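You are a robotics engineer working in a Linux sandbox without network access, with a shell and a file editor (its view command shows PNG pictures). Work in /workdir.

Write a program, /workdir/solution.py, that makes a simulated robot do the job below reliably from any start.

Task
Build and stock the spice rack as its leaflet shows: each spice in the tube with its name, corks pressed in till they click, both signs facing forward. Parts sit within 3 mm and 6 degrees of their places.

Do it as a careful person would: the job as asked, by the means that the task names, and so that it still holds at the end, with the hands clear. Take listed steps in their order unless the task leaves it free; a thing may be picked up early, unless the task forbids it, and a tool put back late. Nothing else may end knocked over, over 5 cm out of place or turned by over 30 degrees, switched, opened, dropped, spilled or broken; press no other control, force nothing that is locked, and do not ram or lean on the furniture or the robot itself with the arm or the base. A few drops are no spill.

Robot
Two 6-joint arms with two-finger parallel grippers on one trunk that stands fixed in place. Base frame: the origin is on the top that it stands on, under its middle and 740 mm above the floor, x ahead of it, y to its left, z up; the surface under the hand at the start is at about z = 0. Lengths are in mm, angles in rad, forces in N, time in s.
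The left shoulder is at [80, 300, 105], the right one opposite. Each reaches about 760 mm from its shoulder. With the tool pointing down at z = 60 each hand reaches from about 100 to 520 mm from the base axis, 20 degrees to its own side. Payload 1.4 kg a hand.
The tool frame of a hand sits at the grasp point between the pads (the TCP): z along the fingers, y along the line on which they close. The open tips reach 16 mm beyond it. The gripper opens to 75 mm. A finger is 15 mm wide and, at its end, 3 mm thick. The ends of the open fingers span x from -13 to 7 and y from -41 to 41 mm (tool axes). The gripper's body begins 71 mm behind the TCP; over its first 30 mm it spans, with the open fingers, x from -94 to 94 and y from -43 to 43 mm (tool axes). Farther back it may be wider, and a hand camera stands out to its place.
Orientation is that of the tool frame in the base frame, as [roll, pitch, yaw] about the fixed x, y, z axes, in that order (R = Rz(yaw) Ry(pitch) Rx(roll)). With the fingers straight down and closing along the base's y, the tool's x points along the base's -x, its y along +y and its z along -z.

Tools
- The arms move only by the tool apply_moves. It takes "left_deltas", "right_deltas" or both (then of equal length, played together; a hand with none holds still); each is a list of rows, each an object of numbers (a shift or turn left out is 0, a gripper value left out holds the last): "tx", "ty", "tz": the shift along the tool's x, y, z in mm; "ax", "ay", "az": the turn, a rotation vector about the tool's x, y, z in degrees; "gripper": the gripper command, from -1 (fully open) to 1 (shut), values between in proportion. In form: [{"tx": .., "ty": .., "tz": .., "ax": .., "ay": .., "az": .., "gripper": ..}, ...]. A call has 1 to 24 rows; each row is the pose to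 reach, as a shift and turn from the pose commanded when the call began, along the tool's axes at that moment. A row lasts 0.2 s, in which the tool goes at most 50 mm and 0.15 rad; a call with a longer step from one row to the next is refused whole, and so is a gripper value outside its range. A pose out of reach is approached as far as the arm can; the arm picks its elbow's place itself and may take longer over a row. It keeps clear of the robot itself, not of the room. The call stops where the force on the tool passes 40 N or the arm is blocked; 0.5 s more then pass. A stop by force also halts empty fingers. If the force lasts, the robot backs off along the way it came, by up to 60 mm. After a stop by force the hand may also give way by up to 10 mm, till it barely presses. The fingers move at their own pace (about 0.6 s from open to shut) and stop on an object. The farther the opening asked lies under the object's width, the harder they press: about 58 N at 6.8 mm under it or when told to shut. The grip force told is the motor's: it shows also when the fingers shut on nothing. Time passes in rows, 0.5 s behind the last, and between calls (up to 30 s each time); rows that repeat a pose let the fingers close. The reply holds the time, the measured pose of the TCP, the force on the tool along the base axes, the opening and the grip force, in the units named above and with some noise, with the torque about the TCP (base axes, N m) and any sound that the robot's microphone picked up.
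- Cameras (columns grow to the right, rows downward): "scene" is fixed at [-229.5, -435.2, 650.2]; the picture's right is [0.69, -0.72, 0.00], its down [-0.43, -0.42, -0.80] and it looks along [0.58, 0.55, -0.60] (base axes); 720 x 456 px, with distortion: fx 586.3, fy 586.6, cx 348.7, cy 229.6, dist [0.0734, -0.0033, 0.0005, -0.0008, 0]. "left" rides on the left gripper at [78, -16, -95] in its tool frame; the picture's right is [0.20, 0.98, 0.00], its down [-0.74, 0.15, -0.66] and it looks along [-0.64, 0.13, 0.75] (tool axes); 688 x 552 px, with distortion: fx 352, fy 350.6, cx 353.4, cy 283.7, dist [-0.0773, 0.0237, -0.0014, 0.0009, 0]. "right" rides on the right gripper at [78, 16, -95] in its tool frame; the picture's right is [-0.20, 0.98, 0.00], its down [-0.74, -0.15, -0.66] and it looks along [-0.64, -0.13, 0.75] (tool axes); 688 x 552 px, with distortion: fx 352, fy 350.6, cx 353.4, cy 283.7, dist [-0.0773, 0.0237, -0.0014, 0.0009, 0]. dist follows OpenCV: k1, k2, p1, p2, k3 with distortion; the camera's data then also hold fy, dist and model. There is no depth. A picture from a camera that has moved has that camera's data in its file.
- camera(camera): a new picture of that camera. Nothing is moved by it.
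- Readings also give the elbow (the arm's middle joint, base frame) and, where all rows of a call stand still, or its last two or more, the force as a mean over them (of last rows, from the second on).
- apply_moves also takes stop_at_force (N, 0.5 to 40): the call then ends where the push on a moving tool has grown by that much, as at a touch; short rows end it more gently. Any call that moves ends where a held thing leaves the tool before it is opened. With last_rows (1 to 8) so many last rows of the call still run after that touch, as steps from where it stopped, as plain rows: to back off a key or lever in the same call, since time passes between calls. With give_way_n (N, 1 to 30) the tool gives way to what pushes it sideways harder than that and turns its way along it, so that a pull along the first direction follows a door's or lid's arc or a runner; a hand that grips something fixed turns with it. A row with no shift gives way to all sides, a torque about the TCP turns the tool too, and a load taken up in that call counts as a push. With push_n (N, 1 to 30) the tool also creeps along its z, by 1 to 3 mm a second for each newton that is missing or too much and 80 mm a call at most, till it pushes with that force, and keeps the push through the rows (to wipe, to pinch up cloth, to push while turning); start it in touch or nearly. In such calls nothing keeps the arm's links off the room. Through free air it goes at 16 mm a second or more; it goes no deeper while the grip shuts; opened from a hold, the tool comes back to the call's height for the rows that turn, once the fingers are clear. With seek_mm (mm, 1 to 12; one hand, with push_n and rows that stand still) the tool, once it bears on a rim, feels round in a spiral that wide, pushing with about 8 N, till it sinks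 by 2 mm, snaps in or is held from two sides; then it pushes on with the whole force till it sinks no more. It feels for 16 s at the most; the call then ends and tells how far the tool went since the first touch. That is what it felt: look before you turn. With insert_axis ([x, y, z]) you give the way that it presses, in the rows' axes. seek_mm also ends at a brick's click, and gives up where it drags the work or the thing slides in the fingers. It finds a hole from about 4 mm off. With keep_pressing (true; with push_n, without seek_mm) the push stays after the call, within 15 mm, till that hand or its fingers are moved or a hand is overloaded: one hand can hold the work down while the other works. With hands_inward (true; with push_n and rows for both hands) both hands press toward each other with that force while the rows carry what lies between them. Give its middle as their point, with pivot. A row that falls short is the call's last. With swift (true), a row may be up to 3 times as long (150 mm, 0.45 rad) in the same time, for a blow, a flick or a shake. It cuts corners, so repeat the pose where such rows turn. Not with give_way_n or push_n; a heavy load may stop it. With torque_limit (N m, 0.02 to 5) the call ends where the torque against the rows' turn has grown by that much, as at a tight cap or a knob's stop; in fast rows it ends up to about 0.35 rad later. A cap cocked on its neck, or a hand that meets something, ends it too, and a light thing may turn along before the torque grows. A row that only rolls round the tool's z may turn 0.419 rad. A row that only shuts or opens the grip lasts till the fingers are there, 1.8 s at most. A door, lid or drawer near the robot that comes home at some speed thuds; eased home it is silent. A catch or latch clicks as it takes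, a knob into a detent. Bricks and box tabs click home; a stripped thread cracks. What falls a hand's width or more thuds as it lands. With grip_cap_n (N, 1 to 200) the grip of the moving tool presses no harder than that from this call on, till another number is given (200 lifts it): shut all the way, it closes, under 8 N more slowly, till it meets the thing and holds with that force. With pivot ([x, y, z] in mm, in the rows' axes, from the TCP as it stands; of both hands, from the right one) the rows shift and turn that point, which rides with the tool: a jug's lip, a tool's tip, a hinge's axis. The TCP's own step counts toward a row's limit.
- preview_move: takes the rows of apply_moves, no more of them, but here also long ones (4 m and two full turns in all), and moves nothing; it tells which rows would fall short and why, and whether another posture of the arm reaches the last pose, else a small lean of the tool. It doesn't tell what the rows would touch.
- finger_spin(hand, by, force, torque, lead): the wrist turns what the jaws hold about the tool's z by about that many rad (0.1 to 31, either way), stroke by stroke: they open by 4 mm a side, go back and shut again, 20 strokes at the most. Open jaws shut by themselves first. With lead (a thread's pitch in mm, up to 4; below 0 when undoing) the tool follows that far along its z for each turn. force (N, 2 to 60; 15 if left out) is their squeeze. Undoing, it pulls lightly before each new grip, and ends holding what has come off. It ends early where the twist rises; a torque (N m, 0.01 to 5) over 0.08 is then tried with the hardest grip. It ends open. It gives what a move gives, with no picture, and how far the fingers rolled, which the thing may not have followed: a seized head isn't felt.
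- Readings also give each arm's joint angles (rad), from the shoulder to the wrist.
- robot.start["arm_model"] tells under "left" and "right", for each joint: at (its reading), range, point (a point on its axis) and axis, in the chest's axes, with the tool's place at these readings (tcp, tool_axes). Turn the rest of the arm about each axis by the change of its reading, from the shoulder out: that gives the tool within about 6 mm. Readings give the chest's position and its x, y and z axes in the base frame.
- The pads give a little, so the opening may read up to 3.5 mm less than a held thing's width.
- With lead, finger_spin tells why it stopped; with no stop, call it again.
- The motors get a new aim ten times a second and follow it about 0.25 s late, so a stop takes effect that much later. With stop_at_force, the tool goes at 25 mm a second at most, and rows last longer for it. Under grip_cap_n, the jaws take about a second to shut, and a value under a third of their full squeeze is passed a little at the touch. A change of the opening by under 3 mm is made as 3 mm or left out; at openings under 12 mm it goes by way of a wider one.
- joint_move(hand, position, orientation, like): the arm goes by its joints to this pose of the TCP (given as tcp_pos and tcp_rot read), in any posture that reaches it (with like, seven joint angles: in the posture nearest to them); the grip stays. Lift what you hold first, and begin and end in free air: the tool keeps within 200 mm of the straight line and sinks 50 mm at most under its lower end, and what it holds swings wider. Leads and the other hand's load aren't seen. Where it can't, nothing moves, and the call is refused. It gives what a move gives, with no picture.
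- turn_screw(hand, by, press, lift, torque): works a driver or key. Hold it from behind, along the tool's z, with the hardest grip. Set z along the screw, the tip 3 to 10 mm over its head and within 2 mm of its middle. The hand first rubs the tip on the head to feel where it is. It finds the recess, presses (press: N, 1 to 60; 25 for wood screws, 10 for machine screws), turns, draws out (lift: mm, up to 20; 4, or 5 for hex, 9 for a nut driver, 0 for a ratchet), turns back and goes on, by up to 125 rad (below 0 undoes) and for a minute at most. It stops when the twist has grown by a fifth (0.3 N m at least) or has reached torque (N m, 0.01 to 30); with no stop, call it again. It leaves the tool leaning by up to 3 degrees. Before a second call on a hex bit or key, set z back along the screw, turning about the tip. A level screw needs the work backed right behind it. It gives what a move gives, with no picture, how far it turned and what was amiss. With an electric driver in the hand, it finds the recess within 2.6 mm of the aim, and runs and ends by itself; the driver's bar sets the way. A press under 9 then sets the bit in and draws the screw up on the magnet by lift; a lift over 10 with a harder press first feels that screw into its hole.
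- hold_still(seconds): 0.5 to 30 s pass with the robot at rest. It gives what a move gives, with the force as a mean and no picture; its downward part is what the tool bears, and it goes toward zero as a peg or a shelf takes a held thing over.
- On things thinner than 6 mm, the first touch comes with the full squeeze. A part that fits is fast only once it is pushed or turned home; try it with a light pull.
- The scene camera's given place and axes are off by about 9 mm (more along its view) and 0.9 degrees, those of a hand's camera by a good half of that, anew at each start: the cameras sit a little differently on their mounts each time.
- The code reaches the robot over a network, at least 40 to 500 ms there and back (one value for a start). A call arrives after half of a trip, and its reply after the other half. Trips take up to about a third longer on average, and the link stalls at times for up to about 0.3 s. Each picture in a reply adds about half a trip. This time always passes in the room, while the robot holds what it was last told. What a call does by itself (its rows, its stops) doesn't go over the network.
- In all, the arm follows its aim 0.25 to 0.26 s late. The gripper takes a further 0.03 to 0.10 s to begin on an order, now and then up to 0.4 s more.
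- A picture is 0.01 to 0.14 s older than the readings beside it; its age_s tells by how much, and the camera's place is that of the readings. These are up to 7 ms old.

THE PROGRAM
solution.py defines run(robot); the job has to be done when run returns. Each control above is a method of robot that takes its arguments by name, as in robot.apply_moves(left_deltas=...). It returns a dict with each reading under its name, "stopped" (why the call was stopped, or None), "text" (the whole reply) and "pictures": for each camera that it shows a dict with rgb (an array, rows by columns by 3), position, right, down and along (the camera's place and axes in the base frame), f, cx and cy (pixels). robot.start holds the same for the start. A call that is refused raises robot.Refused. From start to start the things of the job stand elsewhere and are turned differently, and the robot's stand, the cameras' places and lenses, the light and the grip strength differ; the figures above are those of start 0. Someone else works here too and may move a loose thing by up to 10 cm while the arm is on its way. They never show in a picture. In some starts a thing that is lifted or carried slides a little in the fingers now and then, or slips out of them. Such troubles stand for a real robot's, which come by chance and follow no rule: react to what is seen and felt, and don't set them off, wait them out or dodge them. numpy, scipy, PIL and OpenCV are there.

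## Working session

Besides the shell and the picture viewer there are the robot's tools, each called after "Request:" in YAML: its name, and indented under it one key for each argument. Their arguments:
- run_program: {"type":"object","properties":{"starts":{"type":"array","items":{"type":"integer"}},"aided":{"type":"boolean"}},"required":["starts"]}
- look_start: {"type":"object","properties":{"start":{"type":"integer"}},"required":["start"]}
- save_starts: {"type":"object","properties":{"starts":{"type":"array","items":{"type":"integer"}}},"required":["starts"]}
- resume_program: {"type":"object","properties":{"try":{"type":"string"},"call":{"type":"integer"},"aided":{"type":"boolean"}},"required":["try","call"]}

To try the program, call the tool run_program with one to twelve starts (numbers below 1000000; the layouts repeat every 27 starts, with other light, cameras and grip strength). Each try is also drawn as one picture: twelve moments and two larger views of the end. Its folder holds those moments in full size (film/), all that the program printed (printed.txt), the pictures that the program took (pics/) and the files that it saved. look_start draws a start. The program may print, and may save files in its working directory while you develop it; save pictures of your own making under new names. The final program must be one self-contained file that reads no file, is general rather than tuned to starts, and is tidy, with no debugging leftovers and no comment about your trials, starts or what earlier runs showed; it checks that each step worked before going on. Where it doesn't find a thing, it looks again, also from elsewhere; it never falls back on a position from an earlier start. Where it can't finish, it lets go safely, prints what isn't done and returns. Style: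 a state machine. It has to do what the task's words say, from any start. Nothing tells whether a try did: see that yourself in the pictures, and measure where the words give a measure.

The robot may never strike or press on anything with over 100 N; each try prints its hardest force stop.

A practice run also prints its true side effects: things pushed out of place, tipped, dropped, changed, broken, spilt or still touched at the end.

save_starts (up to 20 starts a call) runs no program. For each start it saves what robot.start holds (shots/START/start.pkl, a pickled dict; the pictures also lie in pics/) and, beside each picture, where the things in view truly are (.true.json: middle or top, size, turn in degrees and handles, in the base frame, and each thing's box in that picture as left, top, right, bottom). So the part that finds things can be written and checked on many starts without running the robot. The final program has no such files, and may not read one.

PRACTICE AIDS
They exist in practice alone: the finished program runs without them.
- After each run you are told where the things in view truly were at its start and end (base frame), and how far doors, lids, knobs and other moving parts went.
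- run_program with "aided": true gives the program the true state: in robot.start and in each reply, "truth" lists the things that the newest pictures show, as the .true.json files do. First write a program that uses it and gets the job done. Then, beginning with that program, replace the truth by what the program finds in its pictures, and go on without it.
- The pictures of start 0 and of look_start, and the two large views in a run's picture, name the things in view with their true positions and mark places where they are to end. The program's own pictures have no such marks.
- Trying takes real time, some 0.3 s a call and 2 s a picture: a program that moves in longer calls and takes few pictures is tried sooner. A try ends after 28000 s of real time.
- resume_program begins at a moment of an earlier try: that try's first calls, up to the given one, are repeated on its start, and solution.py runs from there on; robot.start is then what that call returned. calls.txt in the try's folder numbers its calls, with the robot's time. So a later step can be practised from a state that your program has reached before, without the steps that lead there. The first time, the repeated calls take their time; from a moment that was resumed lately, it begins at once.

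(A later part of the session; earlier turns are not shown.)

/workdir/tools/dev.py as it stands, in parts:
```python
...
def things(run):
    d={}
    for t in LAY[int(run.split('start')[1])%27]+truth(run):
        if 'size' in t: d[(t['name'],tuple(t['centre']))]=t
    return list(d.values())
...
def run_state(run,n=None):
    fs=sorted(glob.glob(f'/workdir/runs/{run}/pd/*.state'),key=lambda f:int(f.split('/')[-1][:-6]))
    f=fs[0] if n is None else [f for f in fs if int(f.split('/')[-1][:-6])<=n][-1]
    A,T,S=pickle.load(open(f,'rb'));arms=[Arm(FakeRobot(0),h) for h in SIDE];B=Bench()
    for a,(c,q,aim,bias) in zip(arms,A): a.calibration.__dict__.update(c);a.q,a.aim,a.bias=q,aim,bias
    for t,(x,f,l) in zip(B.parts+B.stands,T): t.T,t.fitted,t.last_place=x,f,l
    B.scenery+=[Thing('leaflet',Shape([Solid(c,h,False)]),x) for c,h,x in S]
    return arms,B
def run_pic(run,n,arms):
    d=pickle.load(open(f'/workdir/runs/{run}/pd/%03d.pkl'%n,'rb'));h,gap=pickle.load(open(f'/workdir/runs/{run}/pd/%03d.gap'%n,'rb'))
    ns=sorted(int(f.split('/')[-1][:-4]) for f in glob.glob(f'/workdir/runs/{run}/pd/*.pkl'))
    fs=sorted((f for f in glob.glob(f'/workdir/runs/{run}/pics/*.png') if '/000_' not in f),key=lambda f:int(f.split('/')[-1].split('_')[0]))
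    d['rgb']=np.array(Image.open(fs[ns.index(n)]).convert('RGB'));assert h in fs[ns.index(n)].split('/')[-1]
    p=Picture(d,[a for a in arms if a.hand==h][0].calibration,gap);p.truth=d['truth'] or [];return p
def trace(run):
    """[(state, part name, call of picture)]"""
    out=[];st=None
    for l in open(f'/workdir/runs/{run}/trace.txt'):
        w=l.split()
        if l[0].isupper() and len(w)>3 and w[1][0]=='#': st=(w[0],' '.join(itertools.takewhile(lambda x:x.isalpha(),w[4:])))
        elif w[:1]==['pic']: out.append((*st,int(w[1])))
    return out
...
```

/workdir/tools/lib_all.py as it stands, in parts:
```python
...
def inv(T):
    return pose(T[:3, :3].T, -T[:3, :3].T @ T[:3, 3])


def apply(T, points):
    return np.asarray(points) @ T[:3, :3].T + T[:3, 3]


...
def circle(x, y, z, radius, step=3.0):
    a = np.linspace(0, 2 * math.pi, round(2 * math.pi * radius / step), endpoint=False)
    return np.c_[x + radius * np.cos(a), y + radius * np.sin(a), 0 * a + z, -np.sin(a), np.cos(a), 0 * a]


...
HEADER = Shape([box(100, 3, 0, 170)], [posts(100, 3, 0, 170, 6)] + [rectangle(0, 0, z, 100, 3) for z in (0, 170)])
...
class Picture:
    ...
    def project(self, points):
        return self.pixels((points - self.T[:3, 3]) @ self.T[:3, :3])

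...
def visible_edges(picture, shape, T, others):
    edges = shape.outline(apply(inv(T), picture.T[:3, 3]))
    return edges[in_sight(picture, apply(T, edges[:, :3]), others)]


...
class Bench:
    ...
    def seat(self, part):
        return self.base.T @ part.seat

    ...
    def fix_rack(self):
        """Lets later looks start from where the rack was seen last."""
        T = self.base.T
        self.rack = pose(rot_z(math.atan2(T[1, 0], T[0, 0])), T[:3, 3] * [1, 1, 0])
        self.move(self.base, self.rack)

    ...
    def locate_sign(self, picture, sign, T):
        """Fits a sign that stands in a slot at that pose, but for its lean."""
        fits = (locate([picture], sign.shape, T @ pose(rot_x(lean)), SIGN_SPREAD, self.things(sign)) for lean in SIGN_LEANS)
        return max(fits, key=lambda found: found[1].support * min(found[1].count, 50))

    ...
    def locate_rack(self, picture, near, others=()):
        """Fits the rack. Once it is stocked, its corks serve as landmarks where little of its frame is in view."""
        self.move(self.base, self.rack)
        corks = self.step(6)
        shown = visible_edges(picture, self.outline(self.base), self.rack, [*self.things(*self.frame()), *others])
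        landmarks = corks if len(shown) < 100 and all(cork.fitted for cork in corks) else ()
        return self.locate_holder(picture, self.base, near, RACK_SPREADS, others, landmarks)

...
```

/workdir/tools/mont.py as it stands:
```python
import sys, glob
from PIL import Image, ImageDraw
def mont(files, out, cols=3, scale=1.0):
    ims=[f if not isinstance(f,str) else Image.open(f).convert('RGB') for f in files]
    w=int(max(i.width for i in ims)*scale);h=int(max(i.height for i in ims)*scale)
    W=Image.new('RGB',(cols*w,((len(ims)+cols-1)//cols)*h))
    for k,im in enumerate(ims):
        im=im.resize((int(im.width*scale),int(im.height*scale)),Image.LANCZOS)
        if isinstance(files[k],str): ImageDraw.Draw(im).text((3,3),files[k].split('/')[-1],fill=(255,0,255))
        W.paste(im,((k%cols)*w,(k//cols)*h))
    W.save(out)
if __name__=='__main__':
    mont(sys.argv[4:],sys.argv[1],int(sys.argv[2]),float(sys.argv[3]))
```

Request:
run_program:
  starts: [112,117,98,61,72,84,95,80]
  aided: true

```text
start 112: the program ran to its end; ended at 1782 s after 527 calls; force stops 0; side effects: none; picture: runs/029_start112/film.png
truly, at the start (base frame, mm): rack base middle [417.0, 84.0, 11.0], turned -84.0 degrees; top rail middle [190.0, 159.0, 6.0], turned 0.0 degrees; rack upright middle [377.0, -107.0, 42.0], turned -90.0 degrees; rack upright middle [377.0, -163.0, 42.0], turned -90.0 degrees; red-labelled tube middle [164.0, 298.0, 53.0], turned 64.0 degrees; long cinnamon bark middle [428.0, 266.0, 45.0], turned -95.0 degrees; blue-labelled tube middle [433.0, 325.0, 58.0], turned -95.0 degrees; vanilla pod bundle middle [338.0, 273.0, 47.0], turned -95.0 degrees; green-labelled tube middle [239.0, 15.0, 53.0], turned 129.0 degrees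; lemongrass stalk middle [248.0, 281.0, 47.0], turned -95.0 degrees; header sign middle [451.0, -135.0, 90.0], turned -90.0 degrees; price sign middle [310.0, -135.0, 23.0], turned -90.0 degrees; cork stopper middle [121.0, -72.0, 13.0], turned 176.0 degrees; cork stopper middle [139.0, 0.0, 13.0], turned 156.0 degrees; cork stopper middle [313.0, 28.0, 13.0], turned -71.0 degrees; iron bridge middle [410.0, -315.0, 27.0], turned -90.0 degrees
truly, at the end (base frame, mm): rack base middle [417.0, 83.0, 11.0], turned -85.0 degrees; top rail middle [190.0, 159.0, 6.0], turned 0.0 degrees; rack upright middle [377.0, -107.0, 42.0], turned -90.0 degrees; rack upright middle [377.0, -163.0, 42.0], turned -90.0 degrees; red-labelled tube middle [164.0, 298.0, 53.0], turned 64.0 degrees; long cinnamon bark middle [428.0, 266.0, 45.0], turned -95.0 degrees; blue-labelled tube middle [433.0, 325.0, 58.0], turned -95.0 degrees; vanilla pod bundle middle [338.0, 273.0, 47.0], turned -95.0 degrees; green-labelled tube middle [239.0, 15.0, 53.0], turned 129.0 degrees; lemongrass stalk middle [248.0, 281.0, 47.0], turned -95.0 degrees; header sign middle [453.0, 87.0, 95.0], turned -85.0 degrees; price sign middle [310.0, -135.0, 23.0], turned -90.0 degrees; cork stopper middle [121.0, -72.0, 13.0], turned 176.0 degrees; cork stopper middle [139.0, 0.0, 13.0], turned 156.0 degrees; cork stopper middle [313.0, 28.0, 13.0], turned -71.0 degrees; rack leaflet middle [623.0, 86.0, 133.0], turned -88.0 degrees

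start 117: the program ran to its end; ended at 2415 s after 621 calls; force stops 0; side effects: rack sign is still touched; picture: runs/029_start117/film.png
truly, at the start (base frame, mm): rack base middle [369.0, 267.0, 11.0], turned -110.0 degrees; top rail middle [172.0, 273.0, 6.0], turned 76.0 degrees; rack upright middle [377.0, 93.0, 42.0], turned -90.0 degrees; rack upright middle [377.0, 37.0, 42.0], turned -90.0 degrees; red-labelled tube middle [141.0, 440.0, 53.0], turned 54.0 degrees; long cinnamon bark middle [427.0, 449.0, 45.0], turned -90.0 degrees; blue-labelled tube middle [150.0, 555.0, 53.0], turned 76.0 degrees; vanilla pod bundle middle [337.0, 449.0, 47.0], turned -90.0 degrees; green-labelled tube middle [519.0, 503.0, 53.0], turned 178.0 degrees; lemongrass stalk middle [247.0, 449.0, 47.0], turned -90.0 degrees; header sign middle [451.0, 65.0, 90.0], turned -90.0 degrees; price sign middle [310.0, 65.0, 23.0], turned -90.0 degrees; cork stopper middle [160.0, -84.0, 13.0], turned -132.0 degrees; cork stopper middle [181.0, 51.0, 13.0], turned -75.0 degrees; cork stopper middle [249.0, -9.0, 13.0], turned 178.0 degrees; walnut mill box middle [402.0, -310.0, 67.0], turned -90.0 degrees
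truly, at the end (base frame, mm): rack base middle [365.0, 269.0, 11.0], turned -110.0 degrees; top rail middle [172.0, 273.0, 6.0], turned 76.0 degrees; long cinnamon bark middle [427.0, 449.0, 45.0], turned -90.0 degrees; vanilla pod bundle middle [337.0, 449.0, 47.0], turned -90.0 degrees; green-labelled tube middle [519.0, 503.0, 53.0], turned 178.0 degrees; lemongrass stalk middle [247.0, 449.0, 47.0], turned -90.0 degrees; header sign middle [396.0, 248.0, 107.0], turned -110.0 degrees; price sign middle [310.0, 65.0, 23.0], turned -90.0 degrees; cork stopper middle [160.0, -84.0, 13.0], turned -132.0 degrees; cork stopper middle [181.0, 51.0, 13.0], turned -75.0 degrees; cork stopper middle [249.0, -9.0, 13.0], turned 178.0 degrees; rack leaflet middle [608.0, 244.0, 133.0], turned -93.0 degrees; card stand middle [382.0, 65.0, 20.0], turned -90.0 degrees; filling stand middle [337.0, 480.0, 9.0], turned -90.0 degrees; napkin middle [128.0, 717.0, 17.0], its own corners [[145.0, 759.0, 1.0], [205.0, 731.0, 13.0], [173.0, 682.0, 10.0], [17.0, 743.0, 1.0]], 30% lying open; brass bush middle [465.0, -80.0, 18.0], turned -90.0 degrees

start 98: the program ran to its end; ended at 2097 s after 630 calls; force stops 0; side effects: none; picture: runs/029_start98/film.png
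truly, at the start (base frame, mm): rack base middle [394.0, 94.0, 11.0], turned -96.0 degrees; top rail middle [255.0, 84.0, 6.0], turned -100.0 degrees; rack upright middle [342.0, -90.0, 42.0], turned -95.0 degrees; rack upright middle [337.0, -146.0, 42.0], turned -95.0 degrees; red-labelled tube middle [166.0, 315.0, 53.0], turned -120.0 degrees; long cinnamon bark middle [427.0, 249.0, 45.0], turned -90.0 degrees; blue-labelled tube middle [538.0, 359.0, 53.0], turned 173.0 degrees; vanilla pod bundle middle [337.0, 249.0, 47.0], turned -90.0 degrees; green-labelled tube middle [174.0, 166.0, 53.0], turned -158.0 degrees; lemongrass stalk middle [247.0, 249.0, 47.0], turned -90.0 degrees; header sign middle [413.0, -125.0, 90.0], turned -95.0 degrees; price sign middle [273.0, -112.0, 23.0], turned -95.0 degrees; cork stopper middle [80.0, -100.0, 13.0], turned -97.0 degrees; cork stopper middle [139.0, -36.0, 13.0], turned 50.0 degrees; cork stopper middle [161.0, -187.0, 13.0], turned 157.0 degrees; iron bridge middle [410.0, -315.0, 27.0], turned -90.0 degrees
truly, at the end (base frame, mm): rack base middle [394.0, 93.0, 11.0], turned -97.0 degrees; top rail middle [255.0, 84.0, 6.0], turned -100.0 degrees; rack upright middle [342.0, -90.0, 42.0], turned -95.0 degrees; rack upright middle [337.0, -146.0, 42.0], turned -95.0 degrees; red-labelled tube middle [166.0, 315.0, 53.0], turned -120.0 degrees; long cinnamon bark middle [427.0, 249.0, 45.0], turned -90.0 degrees; blue-labelled tube middle [538.0, 359.0, 53.0], turned 173.0 degrees; vanilla pod bundle middle [337.0, 249.0, 47.0], turned -90.0 degrees; green-labelled tube middle [174.0, 166.0, 53.0], turned -158.0 degrees; lemongrass stalk middle [247.0, 249.0, 47.0], turned -90.0 degrees; header sign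 middle [430.0, 87.0, 95.0], turned -97.0 degrees; price sign middle [273.0, -112.0, 23.0], turned -95.0 degrees; cork stopper middle [80.0, -100.0, 13.0], turned -97.0 degrees; cork stopper middle [139.0, -36.0, 13.0], turned 50.0 degrees; cork stopper middle [161.0, -187.0, 13.0], turned 157.0 degrees; rack leaflet middle [590.0, 88.0, 133.0], turned -94.0 degrees
blue tube: not found
blue tube: found

start 61: the program ran to its end; ended at 1625 s after 551 calls; force stops 0; side effects: none; picture: runs/029_start61/film.png
truly, at the start (base frame, mm): rack base middle [371.0, 58.0, 11.0], turned -87.0 degrees; top rail middle [245.0, 56.0, 6.0], turned -92.0 degrees; rack upright middle [349.0, -125.0, 42.0], turned -84.0 degrees; rack upright middle [355.0, -181.0, 42.0], turned -84.0 degrees; red-labelled tube middle [180.0, 321.0, 53.0], turned -113.0 degrees; long cinnamon bark middle [438.0, 244.0, 45.0], turned -89.0 degrees; blue-labelled tube middle [436.0, 304.0, 58.0], turned -89.0 degrees; vanilla pod bundle middle [348.0, 241.0, 47.0], turned -89.0 degrees; green-labelled tube middle [353.0, 363.0, 53.0], turned -53.0 degrees; lemongrass stalk middle [258.0, 239.0, 47.0], turned -89.0 degrees; header sign middle [425.0, -145.0, 90.0], turned -84.0 degrees; price sign middle [286.0, -160.0, 23.0], turned -84.0 degrees; cork stopper middle [492.0, -188.0, 13.0], turned 93.0 degrees; cork stopper middle [148.0, 139.0, 13.0], turned 58.0 degrees; cork stopper middle [152.0, -31.0, 13.0], turned 57.0 degrees; iron bridge middle [410.0, -315.0, 27.0], turned -90.0 degrees
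truly, at the end (base frame, mm): rack base middle [371.0, 57.0, 11.0], turned -87.0 degrees; top rail middle [245.0, 56.0, 6.0], turned -92.0 degrees; rack upright middle [349.0, -125.0, 42.0], turned -84.0 degrees; rack upright middle [355.0, -181.0, 42.0], turned -84.0 degrees; red-labelled tube middle [180.0, 321.0, 53.0], turned -113.0 degrees; long cinnamon bark middle [438.0, 244.0, 45.0], turned -89.0 degrees; blue-labelled tube middle [436.0, 304.0, 58.0], turned -89.0 degrees; vanilla pod bundle middle [348.0, 241.0, 47.0], turned -89.0 degrees; green-labelled tube middle [353.0, 363.0, 53.0], turned -53.0 degrees; lemongrass stalk middle [258.0, 239.0, 47.0], turned -89.0 degrees; header sign middle [408.0, 59.0, 95.0], turned -87.0 degrees; price sign middle [286.0, -160.0, 23.0], turned -84.0 degrees; cork stopper middle [492.0, -188.0, 13.0], turned 93.0 degrees; cork stopper middle [148.0, 139.0, 13.0], turned 58.0 degrees; cork stopper middle [152.0, -31.0, 13.0], turned 57.0 degrees; napkin middle [128.0, 517.0, 17.0], its own corners [[145.0, 559.0, 1.0], [205.0, 531.0, 13.0], [173.0, 482.0, 10.0], [17.0, 543.0, 1.0]], 30% lying open
cork of the green tube: found

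start 72: the program ran to its end; ended at 1545 s after 521 calls; force stops 0; side effects: none; picture: runs/029_start72/film.png
truly, at the start (base frame, mm): rack base middle [393.0, 361.0, 11.0], turned -93.0 degrees; top rail middle [284.0, 376.0, 6.0], turned -88.0 degrees; rack upright middle [371.0, 187.0, 42.0], turned -95.0 degrees; rack upright middle [366.0, 131.0, 42.0], turned -95.0 degrees; red-labelled tube middle [147.0, 425.0, 53.0], turned -5.0 degrees; long cinnamon bark middle [427.0, 549.0, 45.0], turned -90.0 degrees; blue-labelled tube middle [203.0, 438.0, 53.0], turned 170.0 degrees; vanilla pod bundle middle [337.0, 549.0, 47.0], turned -90.0 degrees; green-labelled tube middle [83.0, 597.0, 53.0], turned -119.0 degrees; lemongrass stalk middle [247.0, 549.0, 47.0], turned -90.0 degrees; header sign middle [442.0, 153.0, 90.0], turned -95.0 degrees; price sign middle [302.0, 165.0, 23.0], turned -95.0 degrees; cork stopper middle [164.0, 555.0, 13.0], turned -160.0 degrees; cork stopper middle [206.0, 280.0, 13.0], turned 160.0 degrees; steel crank middle [367.0, -381.0, 9.0], turned -90.0 degrees; walnut mill box middle [402.0, -210.0, 67.0], turned -90.0 degrees
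truly, at the end (base frame, mm): rack base middle [393.0, 361.0, 11.0], turned -93.0 degrees; top rail middle [284.0, 376.0, 6.0], turned -88.0 degrees; rack upright middle [371.0, 187.0, 42.0], turned -95.0 degrees; rack upright middle [367.0, 131.0, 42.0], turned -95.0 degrees; red-labelled tube middle [147.0, 425.0, 53.0], turned -5.0 degrees; long cinnamon bark middle [427.0, 549.0, 45.0], turned -90.0 degrees; blue-labelled tube middle [203.0, 438.0, 53.0], turned 170.0 degrees; vanilla pod bundle middle [337.0, 549.0, 47.0], turned -90.0 degrees; green-labelled tube middle [83.0, 597.0, 53.0], turned -119.0 degrees; lemongrass stalk middle [247.0, 549.0, 47.0], turned -90.0 degrees; header sign middle [429.0, 361.0, 95.0], turned -93.0 degrees; price sign middle [302.0, 165.0, 23.0], turned -95.0 degrees; cork stopper middle [217.0, 103.0, 13.0], turned -101.0 degrees; cork stopper middle [164.0, 555.0, 13.0], turned -160.0 degrees; cork stopper middle [206.0, 280.0, 13.0], turned 160.0 degrees; card stand middle [374.0, 159.0, 20.0], turned -95.0 degrees

start 84: the program ran to its end; ended at 1805 s after 568 calls; force stops 0; side effects: none; picture: runs/029_start84/film.png
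truly, at the start (base frame, mm): rack base middle [383.0, 358.0, 11.0], turned -99.0 degrees; top rail middle [227.0, 361.0, 6.0], turned -90.0 degrees; rack upright middle [377.0, 193.0, 42.0], turned -90.0 degrees; rack upright middle [377.0, 137.0, 42.0], turned -90.0 degrees; red-labelled tube middle [307.0, 669.0, 53.0], turned -18.0 degrees; long cinnamon bark middle [427.0, 549.0, 45.0], turned -90.0 degrees; blue-labelled tube middle [122.0, 507.0, 53.0], turned -133.0 degrees; vanilla pod bundle middle [337.0, 549.0, 47.0], turned -90.0 degrees; green-labelled tube middle [178.0, 535.0, 53.0], turned -1.0 degrees; lemongrass stalk middle [247.0, 549.0, 47.0], turned -90.0 degrees; header sign middle [451.0, 165.0, 90.0], turned -90.0 degrees; price sign middle [310.0, 165.0, 23.0], turned -90.0 degrees; cork stopper middle [236.0, 202.0, 13.0], turned 108.0 degrees; cork stopper middle [218.0, 83.0, 13.0], turned -20.0 degrees; cork stopper middle [521.0, 125.0, 13.0], turned 24.0 degrees; steel crank middle [367.0, -381.0, 9.0], turned -90.0 degrees
truly, at the end (base frame, mm): rack base middle [383.0, 358.0, 11.0], turned -99.0 degrees; top rail middle [227.0, 361.0, 6.0], turned -90.0 degrees; rack upright middle [377.0, 193.0, 42.0], turned -90.0 degrees; rack upright middle [377.0, 137.0, 42.0], turned -90.0 degrees; red-labelled tube middle [307.0, 669.0, 53.0], turned -18.0 degrees; long cinnamon bark middle [427.0, 549.0, 45.0], turned -90.0 degrees; blue-labelled tube middle [122.0, 507.0, 53.0], turned -133.0 degrees; vanilla pod bundle middle [337.0, 549.0, 47.0], turned -90.0 degrees; green-labelled tube middle [178.0, 535.0, 53.0], turned -1.0 degrees; lemongrass stalk middle [247.0, 549.0, 47.0], turned -90.0 degrees; header sign middle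 [419.0, 351.0, 95.0], turned -99.0 degrees; price sign middle [310.0, 165.0, 23.0], turned -90.0 degrees; cork stopper middle [236.0, 202.0, 13.0], turned 108.0 degrees; cork stopper middle [218.0, 83.0, 13.0], turned -20.0 degrees; cork stopper middle [521.0, 125.0, 13.0], turned 24.0 degrees; card stand middle [382.0, 165.0, 20.0], turned -90.0 degrees
cork of the green tube: not found
cork of the green tube: found

start 95: the program ran to its end; ended at 2480 s after 627 calls; force stops 0; side effects: rack sign is still touched; picture: runs/029_start95/film.png
truly, at the start (base frame, mm): rack base middle [388.0, 279.0, 11.0], turned -91.0 degrees; top rail middle [260.0, 263.0, 6.0], turned -70.0 degrees; rack upright middle [377.0, 93.0, 42.0], turned -90.0 degrees; rack upright middle [377.0, 37.0, 42.0], turned -90.0 degrees; red-labelled tube middle [100.0, 451.0, 53.0], turned -113.0 degrees; long cinnamon bark middle [416.0, 439.0, 45.0], turned -92.0 degrees; blue-labelled tube middle [456.0, 561.0, 53.0], turned -114.0 degrees; vanilla pod bundle middle [326.0, 442.0, 47.0], turned -92.0 degrees; green-labelled tube middle [337.0, 564.0, 53.0], turned -92.0 degrees; lemongrass stalk middle [236.0, 444.0, 47.0], turned -92.0 degrees; header sign middle [451.0, 65.0, 90.0], turned -90.0 degrees; price sign middle [310.0, 65.0, 23.0], turned -90.0 degrees; cork stopper middle [139.0, 146.0, 13.0], turned 176.0 degrees; cork stopper middle [211.0, -60.0, 13.0], turned 136.0 degrees; cork stopper middle [109.0, 34.0, 13.0], turned 32.0 degrees; walnut mill box middle [402.0, -310.0, 67.0], turned -90.0 degrees
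truly, at the end (base frame, mm): rack base middle [388.0, 279.0, 11.0], turned -91.0 degrees; top rail middle [260.0, 263.0, 6.0], turned -70.0 degrees; rack upright middle [377.0, 93.0, 42.0], turned -90.0 degrees; rack upright middle [377.0, 37.0, 42.0], turned -90.0 degrees; red-labelled tube middle [100.0, 451.0, 53.0], turned -113.0 degrees; long cinnamon bark middle [416.0, 439.0, 45.0], turned -92.0 degrees; blue-labelled tube middle [456.0, 561.0, 53.0], turned -114.0 degrees; vanilla pod bundle middle [326.0, 442.0, 47.0], turned -92.0 degrees; green-labelled tube middle [337.0, 564.0, 53.0], turned -92.0 degrees; lemongrass stalk middle [236.0, 444.0, 47.0], turned -92.0 degrees; header sign middle [418.0, 278.0, 111.0], turned -91.0 degrees; price sign middle [310.0, 65.0, 23.0], turned -90.0 degrees; cork stopper middle [139.0, 146.0, 13.0], turned 176.0 degrees; cork stopper middle [211.0, -60.0, 13.0], turned 136.0 degrees; cork stopper middle [109.0, 34.0, 13.0], turned 32.0 degrees; rack leaflet middle [618.0, 319.0, 133.0], turned -94.0 degrees

start 80: the program ran to its end; ended at 1703 s after 526 calls; force stops 0; side effects: none; picture: runs/029_start80/film.png
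truly, at the start (base frame, mm): rack base middle [393.0, 93.0, 11.0], turned -104.0 degrees; top rail middle [173.0, 97.0, 6.0], turned -92.0 degrees; rack upright middle [311.0, -100.0, 42.0], turned -75.0 degrees; rack upright middle [325.0, -154.0, 42.0], turned -75.0 degrees; red-labelled tube middle [397.0, 362.0, 53.0], turned 30.0 degrees; long cinnamon bark middle [427.0, 249.0, 45.0], turned -90.0 degrees; blue-labelled tube middle [260.0, 98.0, 53.0], turned 95.0 degrees; vanilla pod bundle middle [337.0, 249.0, 47.0], turned -90.0 degrees; green-labelled tube middle [302.0, 363.0, 53.0], turned -6.0 degrees; lemongrass stalk middle [247.0, 249.0, 47.0], turned -90.0 degrees; header sign middle [389.0, -108.0, 90.0], turned -75.0 degrees; price sign middle [253.0, -145.0, 23.0], turned -75.0 degrees; cork stopper middle [84.0, 50.0, 13.0], turned 156.0 degrees; cork stopper middle [508.0, -192.0, 13.0], turned -106.0 degrees; cork stopper middle [236.0, 40.0, 13.0], turned 30.0 degrees; iron bridge middle [410.0, -315.0, 27.0], turned -90.0 degrees
truly, at the end (base frame, mm): rack base middle [393.0, 92.0, 11.0], turned -104.0 degrees; top rail middle [173.0, 97.0, 6.0], turned -92.0 degrees; rack upright middle [312.0, -100.0, 42.0], turned -75.0 degrees; rack upright middle [326.0, -154.0, 42.0], turned -75.0 degrees; red-labelled tube middle [397.0, 362.0, 53.0], turned 30.0 degrees; long cinnamon bark middle [427.0, 249.0, 45.0], turned -90.0 degrees; blue-labelled tube middle [260.0, 98.0, 53.0], turned 95.0 degrees; vanilla pod bundle middle [337.0, 249.0, 47.0], turned -90.0 degrees; green-labelled tube middle [302.0, 363.0, 53.0], turned -6.0 degrees; lemongrass stalk middle [247.0, 249.0, 47.0], turned -90.0 degrees; header sign middle [423.0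, 86.0, 95.0], turned -104.0 degrees; price sign middle [254.0, -144.0, 23.0], turned -75.0 degrees; cork stopper middle [84.0, 50.0, 13.0], turned 156.0 degrees; cork stopper middle [508.0, -192.0, 13.0], turned -106.0 degrees; cork stopper middle [236.0, 40.0, 13.0], turned 30.0 degrees; rack leaflet middle [623.0, 141.0, 133.0], turned -92.0 degrees
```

```bash
cd /workdir; for r in runs/029_*; do echo $(basename $r); grep -E "^EXP|TROUBLE" $r/trace.txt | cut -c1-150; done
```

```text
029_start112
EXP height 133.26 tilt 59.88
EXP A -0.5 -3/3 -3/2 +3/2 +2/1 +5/3 +2/1 +6/4
EXP A -3 -1/1 -4/3 -3/3 -3/2 +4/2 +1/1 +2/1
EXP C 1 -2.8:-4/3 -1.9:-4/3 -1.0:+5/3 0.4:+3/2 0.6:+4/2 1.7:+2/1 2.5:+2/1
EXP C -1 -1.0:+5/3 -0.3:-1/1 0.3:+5/3 1.9:-1/0 2.1:-1/0 2.4:-1/1 3.2:-1/1
EXP height 133.63 tilt 50.11
EXP A -0.5 -3/2 -3/2 +4/2 +2/1 +2/1 +3/2 +4/3
EXP A -3 -3/3 -3/3 -3/2 +3/2 +2/1 +2/1 +2/1
EXP C 1 -0.7:+6/4 -0.6:+4/2 -0.3:+6/4 0.9:+6/4 1.6:+6/4 2.5:+6/4 3.0:+3/2
EXP C -1 -1.8:+6/4 -1.4:+6/4 -0.3:+6/4 -0.1:+6/4 1.3:-2/2 2.9:-1/1 2.8:-1/1
029_start117
  TROUBLE something is in the right arm's way
  TROUBLE something is in the right arm's way
  TROUBLE something is in the right arm's way
  TROUBLE something is in the right arm's way
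  TROUBLE something is in the right arm's way
  TROUBLE something is in the right arm's way
  TROUBLE something is in the right arm's way
029_start61
EXP height 136.04 tilt 50.19
EXP A -0.5 -3/2 +3/2 +1/1 +1/1 +2/2 +4/3 +5/4
EXP A -3 -1/1 -4/3 -3/2 +1/1 +1/1 +1/1 +1/1
EXP C 1 -3.3:-4/3 -2.0:-5/3 -1.1:+1/1 -0.1:+3/2 0.2:+5/4 0.3:+5/4 1.3:+3/2
EXP C -1 -0.5:+3/2 0.7:-5/4 1.1:-4/3 1.5:-4/3 3.0:-5/4 3.4:-3/2 4.4:-2/1
EXP height 130.24 tilt 43.19
EXP A -0.5 +3/3 +1/1 +3/2 +5/3 +2/2 +5/4 +6/4
EXP A -3 -4/3 -4/3 -4/2 +2/1 +4/3 +4/3 +4/3
EXP C 1 -3.0:+6/4 -2.4:-4/3 -1.2:+5/4 -0.3:+2/1 1.2:+3/2 1.8:+5/4 1.5:+4/3
EXP C -1 -1.3:+4/3 0.4:+4/3 0.5:-4/3 1.8:-5/3 2.2:-4/2 2.7:-1/1 3.5:-2/1
029_start72
EXP height 109.79 tilt 0.41
EXP A -0.5 +5/4 +2/1 +2/1 +3/2 +4/3 +6/4 +6/4
EXP A -3 -4/3 -4/3 +1/1 +2/1 +2/1 +5/4 +2/1
EXP C 1 -1.6:+4/2 -1.2:+6/4 -0.6:+6/4 -0.4:+3/2 0.6:+6/4 2.7:+4/2 2.9:+4/3
EXP C -1 -1.2:+6/4 0.2:+6/4 1.3:+6/4 1.3:+6/4 3.3:-1/1 2.6:-1/1 4.3:-2/1
EXP height 107.75 tilt 0.28
EXP A -0.5 +1/1 +2/1 +2/1 +3/2 +3/2 +3/2 +4/3
EXP A -3 -4/3 -4/3 +2/1 +1/1 +2/1 +2/1 +3/2
EXP C 1 -2.2:-4/3 -0.8:+2/1 -0.2:+1/1 0.8:+2/1 2.1:+3/2 2.8:+4/3 3.2:+5/3
EXP C -1 -2.1:+6/4 -1.7:+6/4 -0.4:+6/4 0.5:+6/4 1.4:+6/4 2.2:-1/0 2.9:-1/1
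029_start80
EXP height 135.26 tilt 60.24
EXP A -0.5 -3/3 +4/3 +1/1 +2/2 +2/1 +5/4 +5/4
EXP A -3 -3/2 -2/2 -3/3 +3/2 +4/3 +4/3 +2/1
EXP C 1 -2.5:+5/3 -1.9:+5/4 -0.9:+3/1 -0.5:+4/2 0.5:+6/4 1.6:+6/4 2.5:+3/2
EXP C -1 -1.2:+6/4 -0.4:+5/4 0.5:+6/4 2.0:-2/1 2.0:-0/0 3.3:-1/1 3.7:-1/1
EXP height 127.37 tilt 40.42
EXP A -0.5 -3/2 -3/2 +2/1 +4/3 +2/1 +2/2 +3/2
EXP A -3 -1/1 -4/3 -3/2 +4/3 +4/3 +1/1 +2/1
EXP C 1 -1.9:+6/4 -1.0:+2/1 0.1:+2/1 0.3:+3/2 0.9:+6/4 2.1:+6/4 2.7:+6/4
EXP C -1 -1.5:+5/4 -1.3:+5/4 -0.2:+6/4 -0.1:+5/4 2.0:+0/0 1.1:-2/1 2.4:-1/1
029_start84
EXP height 107.97 tilt 0.28
EXP A -0.5 -4/3 +5/3 +5/3 +2/1 +3/1 +3/2 +3/2
EXP A -3 -5/4 -5/4 -4/3 -4/3 +5/4 +1/1 +4/3
EXP C 1 -2.9:-5/4 -1.9:-5/4 -0.5:-5/4 -0.2:+3/2 0.5:+2/1 1.5:+2/1 2.9:+3/2
EXP C -1 -1.6:+5/3 -1.4:+5/3 -0.4:+5/3 1.1:-1/1 1.6:-0/0 1.7:-1/0 2.4:-1/1
EXP height 120.05 tilt 29.93
EXP A -0.5 +4/3 +5/3 +2/1 +6/4 +6/4 +6/4 +6/4
EXP A -3 -3/3 -4/3 +3/3 +1/1 +6/4 +2/2 +3/3
EXP C 1 -2.3:+2/1 -1.0:+0/0 -1.3:-5/3 0.6:+1/1 1.6:+2/1 2.6:+2/2 3.2:+6/4
EXP C -1 -2.0:+6/4 -1.3:+6/4 -0.4:+6/4 0.5:+6/4 1.3:+6/4 1.8:-1/0 2.6:-2/1
029_start95
EXP height 130.09 tilt 69.98
EXP A -0.5 +4/2 +4/3 +4/3 +5/3 +5/3 +4/2 +5/4
EXP A -3 -5/3 -4/3 -4/2 +3/3 +3/3 +4/3 +4/3
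EXP C 1 -2.1:+5/4 -1.3:+5/4 -0.7:+5/4 0.2:+5/4 0.6:+1/1 1.7:+1/1 2.8:+1/1
EXP C -1 -1.6:-4/2 -1.0:+2/2 -0.4:-5/3 1.2:-5/3 1.5:-4/3 1.4:-5/3 3.1:-5/3
029_start98
EXP height 133.1 tilt 50.81
EXP A -0.5 -3/2 +4/2 +4/3 +4/3 +5/3 +2/2 +5/4
EXP A -3 -4/3 -1/1 -2/2 +3/2 +1/1 +1/1 +4/3
EXP C 1 -2.1:+1/1 -1.3:-0/0 -1.0:+1/1 0.7:+6/4 1.0:+4/3 1.7:+1/1 2.0:+2/1
EXP C -1 -0.6:+5/3 -0.0:+4/3 0.6:-3/2 1.5:-3/2 1.8:-1/0 3.0:-1/1 3.1:-2/1
EXP height 134.08 tilt 50.44
EXP A -0.5 -3/3 +2/1 +1/1 +1/1 +5/3 +5/4 +5/4
EXP A -3 -4/3 +3/2 -3/2 +4/3 +4/3 +4/3 +4/3
EXP C 1 -3.0:-4/3 -1.9:-0/0 -0.9:-3/2 -0.7:+5/4 0.1:+5/4 0.9:+3/2 2.2:+2/1
EXP C -1 -1.2:+5/3 -0.3:+5/3 -0.0:-1/1 1.1:-4/3 2.6:-2/1 2.6:-4/3 3.3:-1/1
```

```bash
cd /workdir; sed -n 60,146p lib/30_shapes.py; sed -n 95,214p lib/40_vision.py
```

```text
def box(length, width, z0, z1, x=0.0, y=0.0):
    return Solid(np.array([x, y, (z0 + z1) / 2]), np.array([length, width, z1 - z0]) / 2, False)


def cylinder(diameter, z0, z1):
    return Solid(np.array([0, 0, (z0 + z1) / 2]), np.array([diameter, diameter, z1 - z0]) / 2, True)


class Shape:
    """The form of a thing, whose origin is in the middle of its underside.

    Its skin is where its colour is read, and its screens are those of its solids that can't be seen through.
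    """

    def __init__(self, solids, edges=(), skin=None, screens=None):
        self.solids = solids
        self.screens = screens or solids
        self.edges = np.vstack([np.zeros((0, 6)), *edges])
        self.cloud = np.vstack([s.surface() for s in solids])
        self.skin = self.cloud if skin is None else np.vstack(skin)[:, :3]
        self.height = self.cloud[:, 2].max()
        self.middle = (self.cloud.min(0) + self.cloud.max(0)) / 2
        self.radius = norm(self.cloud - self.middle).max()
        self.round = solids[0].round

    def blocks(self, eye, points, margin):
        return np.any([s.blocks(eye, points, margin) for s in self.solids], 0)

    def hides(self, eye, points):
        return np.any([s.blocks(eye, points, 0.3) for s in self.screens], 0)

    def distance(self, points):
        return np.min([s.distance(points) for s in self.solids], 0)

    def outline(self, eye):
        """The edge samples that can be seen from the eye."""
        rows = [self.edges]
        for s in self.solids[:1] if self.round else ():
            turn_away = math.acos(min(1.0, s.half[0] / max(norm(eye[:2]), 1e-6)))
            for a in math.atan2(eye[1], eye[0]) + np.array([-turn_away, turn_away]):
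                p = s.centre + s.half[0] * np.array([math.cos(a), math.sin(a), 0])
                rows.append(line(p - s.half[2] * Z, p + s.half[2] * Z, 3.0))
        rows = np.vstack(rows)
        return rows[~self.blocks(eye, rows[:, :3], -0.25)]


MORTISE_X = 90.0
SOCKET_X = (-52.0, 0.0, 52.0)
SLOT_Y = 35.0
BAND = (36.5, 58.3)

BASE = Shape([box(216, 92, 0, 22)],
             [rectangle(0, 0, 22, 216, 92, 6, 6), rectangle(0, 0, 0, 216, 92, 6, 10)]
             + [rectangle(x, 0, 22, 13, 31, 1, 3) for x in (-MORTISE_X, MORTISE_X)]
             + [circle(x, 0, 22, 14.5) for x in SOCKET_X]
             + [line((-half, y + side, 22), (half, y + side, 22), 6)
                for half, y in ((49, SLOT_Y), (29, -SLOT_Y)) for side in (-1.8, 1.8)])
RAIL = Shape([box(216, 48, 0, 12)],
             [rectangle(0, 0, 12, 216, 48, 6, 6), rectangle(0, 0, 0, 216, 48, 6, 10)]
             + [rectangle(x, 0, 12, 13, 31, 1, 3) for x in (-MORTISE_X, MORTISE_X)]
             + [circle(x, 0, 12, 15) for x in SOCKET_X])
UPRIGHT = Shape([box(12, 46, 11, 59), box(11.6, 30, 0, 70)],
                [posts(12, 46, 12, 58, 3), posts(12, 30, 60, 69, 3), posts(12, 30, 2, 10, 3), rectangle(0, 0, 70, 11, 29, 1, 2.5),
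                 rectangle(0, 0, 1, 11, 29, 1, 2.5), rectangle(0, 0, 11, 12, 46, 0, 3)]
                + [line((-6, y, 59), (6, y, 59), 2.5) for y in (-23, 23)]
                + [line((x, 16 * s, 59), (x, 23 * s, 59), 2.5) for x in (-6, 6) for s in (-1, 1)])
TUBE = Shape([cylinder(28, 1.5, 105), cylinder(24, 0, 1.5)],
             [circle(0, 0, z, 14.1, 1.5) for z in BAND] + [circle(0, 0, z, 14) for z in (1.5, 105)] + [circle(0, 0, 105.3, 12)],
             [circle(0, 0, z, 14.1) for z in (39.5, 41.5, 53.5, 55.5)], [cylinder(28, *BAND)])
CORK = Shape([cylinder(29.8, 10.5, 23.4), cylinder(20, 0, 10.5), cylinder(26.6, 23.4, 25)],
             [circle(0, 0, z, radius, 1.7) for z, radius in ((25, 13.55), (23.4, 15), (10.5, 14.7), (0, 10))],
             [circle(0, 0, z, 15) for z in (15, 20)] + [circle(0, 0, 25, 8)])
BARK, STALK, PODS = (Shape([cylinder(2 * radius, 0, length)],
                           [circle(0, 0, z, radius, 2) for z in (0, length)] + [circle(0, 0, z, 5.8, 2) for z in ties],
                           [circle(0, 0, z, radius) for z in (28, 34, 40, 46, 52, 72, 77)])
                     for radius, length, ties in ((6, 80, ()), (6, 84, ()), (5.3, 84, (18.5, 21.5, 60.5, 63.5))))
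HEADER = Shape([box(100, 3, 0, 170)], [posts(100, 3, 0, 170, 6)] + [rectangle(0, 0, z, 100, 3) for z in (0, 170)])
HEADER_HALO = Shape([box(108, 12, 40, 174)])
PRICE = Shape([box(60, 3, 0, 36)], [posts(60, 3, 0, 36, 2.5)] + [rectangle(0, 0, z, 60, 3, 0, 3) for z in (0, 36)])
CARD_STAND = Shape([box(120, 180, 0, 18), box(106, 16, 18, 40, y=69)],
                   [rectangle(0, 0, 18, 120, 180, 9, 5), rectangle(0, 0, 0, 120, 180, 9, 8)])
FILLING_STAND = Shape([box(112, 250, 0, 18)],
                      [rectangle(0, 0, 18, 112, 250, 9, 6), rectangle(0, 0, 0, 112, 250, 9, 10)]
                      + [circle(-30, y, 18, 14.5) for y in (-90, 0, 90)])


    def edge_score(self, c, along, slack):
        """How clear the edges are at samples that are given in the camera's frame."""
        uv = self.pixels(c)
        d = along[..., :2] * c[..., 2:] - c[..., :2] * along[..., 2:]
        k = np.rint(np.arctan2(d[..., 1], d[..., 0]) * ORIENTATIONS / math.pi).astype(int) % ORIENTATIONS
        return self.edge_strength(slack)[(k, *self.index(uv))] / 255.0, uv

    def nearest_edges(self, uv, normal, reach):
        """For each pixel: the offset along its normal of the best edge near it, and that edge's weight."""
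        d = np.arange(-reach - 1.5, reach + 1.6, 0.5)
        sideways = np.array([-1.5, 0, 1.5])[:, None, None, None] * (normal[:, ::-1] * [1, -1])[:, None]
        profile = sample(self.smooth(), uv[:, None] + d[:, None] * normal[:, None] + sideways).mean(0)
        slope = norm(profile[:, 4:] - profile[:, :-4]) / (0.04 * (profile[:, 2:-2].mean(2) + 30))
        left, mid, right = slope[:, :-2], slope[:, 1:-1], slope[:, 2:]
        d = d[3:-3]
        merit = np.where((mid >= left) & (mid > right), mid / (mid + 4), 0) * np.exp(-(d / reach) ** 2)
        best = np.arange(len(uv)), merit.argmax(1)
        bend = np.minimum(left[best] - 2 * mid[best] + right[best], -1e-6)
        offset = d[best[1]] + np.clip(0.25 * (left[best] - right[best]) / bend, -0.25, 0.25)
        return offset, np.where(merit[best] > 0, mid[best] ** 2 / (mid[best] ** 2 + 1), 0)


@dataclass
class Fit:
    x: np.ndarray
    support: float
    count: int
    information: np.ndarray


def edge_terms(picture, edges, to_camera, x, reach):
    """The misses of edge samples in pixels, their weights and their slopes with respect to x."""
    T = to_camera(x)
    uv = picture.pixels(apply(T, edges[:, :3]))
    tangent = unit(picture.pixels(apply(T, edges[:, :3] + 0.1 * edges[:, 3:6])) - uv)
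    normal = tangent[:, ::-1] * [1, -1]
    slopes = [((picture.pixels(apply(to_camera(x + 1e-4 * e), edges[:, :3])) - uv) * normal).sum(1) / 1e-4
              for e in np.eye(len(x))]
    return *picture.nearest_edges(uv, normal, reach), np.array(slopes).T


def fit_edges(views, x, reaches=(4, 3, 2, 2), mean=0.0):
    """Fits x, in units of its prior's spread, to views given as (picture, edges, x -> pose in the camera)."""
    views = [view for view in views if len(view[1])]
    if not views:
        return Fit(x, 0.0, 0, np.eye(len(x)))
    for reach in reaches:
        miss, weight, J = map(np.concatenate, zip(*(edge_terms(*view, x, reach) for view in views)))
        step = np.zeros(len(x))
        for _ in range(6):
            w = 0.5 * weight / (1 + ((miss - J @ step) / (0.35 * reach)) ** 2) ** 2
            H = (J.T * w) @ J + np.eye(len(x))
            step = np.linalg.solve(H, J.T @ (w * miss) - (x - mean))
        x = x + step
    return Fit(x, float(np.mean(weight * np.exp(-((miss - J @ step) / 1.2) ** 2))), len(miss), H)


def search_edges(views, size, slacks, tries=600):
    """A random search for the x of fit_edges, which narrows round by round."""
    rng = np.random.default_rng(size)
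    views = [view for view in views if len(view[1])]
    mean, cov, best = np.zeros(size), 1.5 * np.eye(size), np.zeros(size)
    for slack in slacks:
        xs = np.vstack([best, rng.multivariate_normal(mean, cov, tries)])
        score = -0.3 * (xs ** 2).sum(1)
        for picture, edges, to_camera in views:
            few = edges[::len(edges) // 120 + 1]
            Ts = np.array([to_camera(x) for x in xs])
            R = Ts[:, :3, :3].transpose(0, 2, 1)
            score += picture.edge_score(few[:, :3] @ R + Ts[:, None, :3, 3], few[:, 3:6] @ R, slack)[0].sum(1)
        elite = xs[np.argsort(-score)[:tries // 25]]
        best, mean, cov = elite[0], elite.mean(0), 1.5 * np.cov(elite.T) + 0.03 * cov
    return best


def in_sight(picture, points, others):
    """Which points the picture shows, with neither the hand nor one of the other things in the way."""
    eye = picture.T[:3, 3]
    seen = picture.shows(picture.project(points))
    for other in others:
        if seen.any():
            into = inv(other.T)
            seen &= ~other.shape.hides(apply(into, eye), apply(into, points))
    return seen


def visible_edges(picture, shape, T, others):
    edges = shape.outline(apply(inv(T), picture.T[:3, 3]))
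    return edges[in_sight(picture, apply(T, edges[:, :3]), others)]


def locate(pictures, shape, T, spread, others, slacks=(), frame=None):
    """Refines a pose, whose six spreads apply in its own frame or in the given one. Returns it with its fit."""
    frame = T if frame is None else frame
    rest = inv(frame) @ T

    def at(x):
        return frame @ twist(x * spread) @ rest

    def views(x):
        return [(p, visible_edges(p, shape, at(x), others), lambda x, into=inv(p.T): into @ at(x)) for p in pictures]

    x = search_edges(views(np.zeros(6)), 6, slacks, 300) if slacks else np.zeros(6)
    fit = fit_edges(views(fit_edges(views(x), x, (5, 3)).x), x, (4, 3, 2, 2))
    return at(fit.x), fit


def locate_widely(picture, shape, T, spreads, others, frame, slacks=(6, 3)):
    """Like locate, with ever wider spreads (in mm and degrees). A wider one has to fit clearly better to win."""
    best = None
    for spread in spreads:
        found = locate([picture], shape, T, np.multiply(spread, [1, 1, 1, DEG, DEG, DEG]), others, slacks, frame)
        if best is None or found[1].support * min(found[1].count / (best[1].count + 1), 1) > best[1].support + 0.1:
            best = found
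        if best[1].support > 0.75:
            break
        slacks = (slacks[0] + 4, *slacks)
    return best
```

```bash
cd /workdir; sed -n 166,190p tools/dev.py; cat tools/mk.py; ls runs/028_start95/pics | tail -8; python tools/mk.py 028_start95:531,534,537,541
```

```text
            G=T@g.tool;w=why(arm,G,site.rise*Z,g.width,site.things)
            if w[0]!='j' and w!='reach': print(' ',g.tool[:3,3].round(),g.tool[:3,2].round(1),g.tool[:3,1].round(),'%.1f'%g.cost,w,[(e.round()[[0,2]].tolist(),why(arm,G,G[:3,:3]@e,g.width+12,site.things)) for e in g.exits])
def run_state(run,n=None):
    fs=sorted(glob.glob(f'/workdir/runs/{run}/pd/*.state'),key=lambda f:int(f.split('/')[-1][:-6]))
    f=fs[0] if n is None else [f for f in fs if int(f.split('/')[-1][:-6])<=n][-1]
    A,T,S=pickle.load(open(f,'rb'));arms=[Arm(FakeRobot(0),h) for h in SIDE];B=Bench()
    for a,(c,q,aim,bias) in zip(arms,A): a.calibration.__dict__.update(c);a.q,a.aim,a.bias=q,aim,bias
    for t,(x,f,l) in zip(B.parts+B.stands,T): t.T,t.fitted,t.last_place=x,f,l
    B.scenery+=[Thing('leaflet',Shape([Solid(c,h,False)]),x) for c,h,x in S]
    return arms,B
def run_pic(run,n,arms):
    d=pickle.load(open(f'/workdir/runs/{run}/pd/%03d.pkl'%n,'rb'));h,gap=pickle.load(open(f'/workdir/runs/{run}/pd/%03d.gap'%n,'rb'))
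    ns=sorted(int(f.split('/')[-1][:-4]) for f in glob.glob(f'/workdir/runs/{run}/pd/*.pkl'))
    fs=sorted((f for f in glob.glob(f'/workdir/runs/{run}/pics/*.png') if '/000_' not in f),key=lambda f:int(f.split('/')[-1].split('_')[0]))
    d['rgb']=np.array(Image.open(fs[ns.index(n)]).convert('RGB'));assert h in fs[ns.index(n)].split('/')[-1]
    p=Picture(d,[a for a in arms if a.hand==h][0].calibration,gap);p.truth=d['truth'] or [];return p
def trace(run):
    """[(state, part name, call of picture)]"""
    out=[];st=None
    for l in open(f'/workdir/runs/{run}/trace.txt'):
        w=l.split()
        if l[0].isupper() and len(w)>3 and w[1][0]=='#': st=(w[0],' '.join(itertools.takewhile(lambda x:x.isalpha(),w[4:])))
        elif w[:1]==['pic']: out.append((*st,int(w[1])))
    return out
def run_survey(run):
import sys
from PIL import Image
fs=[f'/workdir/runs/{a.split(":")[0]}/mk/{int(n):03d}.jpg' for a in sys.argv[1:] for n in a.split(':')[1].split(',')]
c=min(len(fs),3) if len(fs)!=4 else 2;r=-(-len(fs)//c);W=Image.new('RGB',(688*c,552*r))
for k,f in enumerate(fs): W.paste(Image.open(f),(688*(k%c),552*(k//c)))
s=min(1,1380/W.width,830/W.height);W.resize((int(W.width*s),int(W.height*s)),Image.LANCZOS).save('/workdir/view/a.png')
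596_left.json
596_left.png
599_left.json
599_left.png
601_left.json
601_left.png
603_left.json
603_left.pngTraceback (most recent call last):
  File "/workdir/tools/mk.py", line 5, in <module>
    for k,f in enumerate(fs): W.paste(Image.open(f),(688*(k%c),552*(k//c)))
                                      ~~~~~~~~~~^^^
    fp = builtins.open(filename, "rb")
FileNotFoundError: [Errno 2] No such file or directory: '/workdir/runs/028_start95/mk/537.jpg'
```

```bash
cd /workdir; ls runs/028_start95/mk | tail -6; cat > /tmp/a.py <<'E'
from dev import *
rows=[]
for run in ['028_start95','028_start102','028_start105','028_start84','028_start117','028_start106']:
    n=[t[2] for t in trace(run) if t[0]=='CHECK' and 'header' in t[1]][-1]
    nb=[t[2] for t in trace(run) if t[0]=='BALANCE'][-1]
    arms,B=run_state(run);B.fix_rack()
    arms,B=run_state(run,9999);B.fix_rack();h=B.parts[-1]
    p=run_pic(run,nb,arms)
    B.locate_rack(p,h.T[:3,3]);seat=B.seat(h)
    T,f=B.locate_sign(p,h,seat)
    print(run,nb,apply(inv(seat),p.T[:3,3]).round(),apply(inv(seat)@T,HEADER.middle).round(1),f.support,f.count)
    k=2
    im=cv2.resize(p.rgb,None,fx=k,fy=k,interpolation=cv2.INTER_CUBIC)
    uv=p.project(apply(T,visible_edges(p,HEADER,T,B.things(h))[:,:3]))
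    for u,v in uv: cv2.circle(im,(int((u+.5)*k),int((v+.5)*k)),1,(0,255,0),-1)
    c=int(np.median(uv[:,0])*k)
    c=min(max(c,115),im.shape[1]-115)
    rows.append(im[:,c-115:c+115][::-1,::-1])
Image.fromarray(np.hstack(rows)).save('view/a.png')
E
tools/py /tmp/a.py
```

```text
507.jpg
515.jpg
522.jpg
531.jpg
534.jpg
541.jpg
028_start95 531 [ 63.  10. 228.] [-0.7 -1.5 85. ] 0.6473993193409447 86
028_start102 554 [-116.  -19.  123.] [ 0.2 -1.3 85. ] 0.5726721998288878 37
028_start105 545 [-125.  -19.  122.] [-0.2 -0.7 85.1] 0.7062110452535275 39
028_start84 641 [ 91.  13. 199.] [ 0.6 -1.3 85. ] 0.6032659334184385 43
028_start117 636 [126. -20. 118.] [-0.4 -0.5 84.9] 0.6761874969309595 46
028_start106 515 [125. -17. 118.] [ 0.1 -0.9 85. ] 0.6414266293183578 40
```

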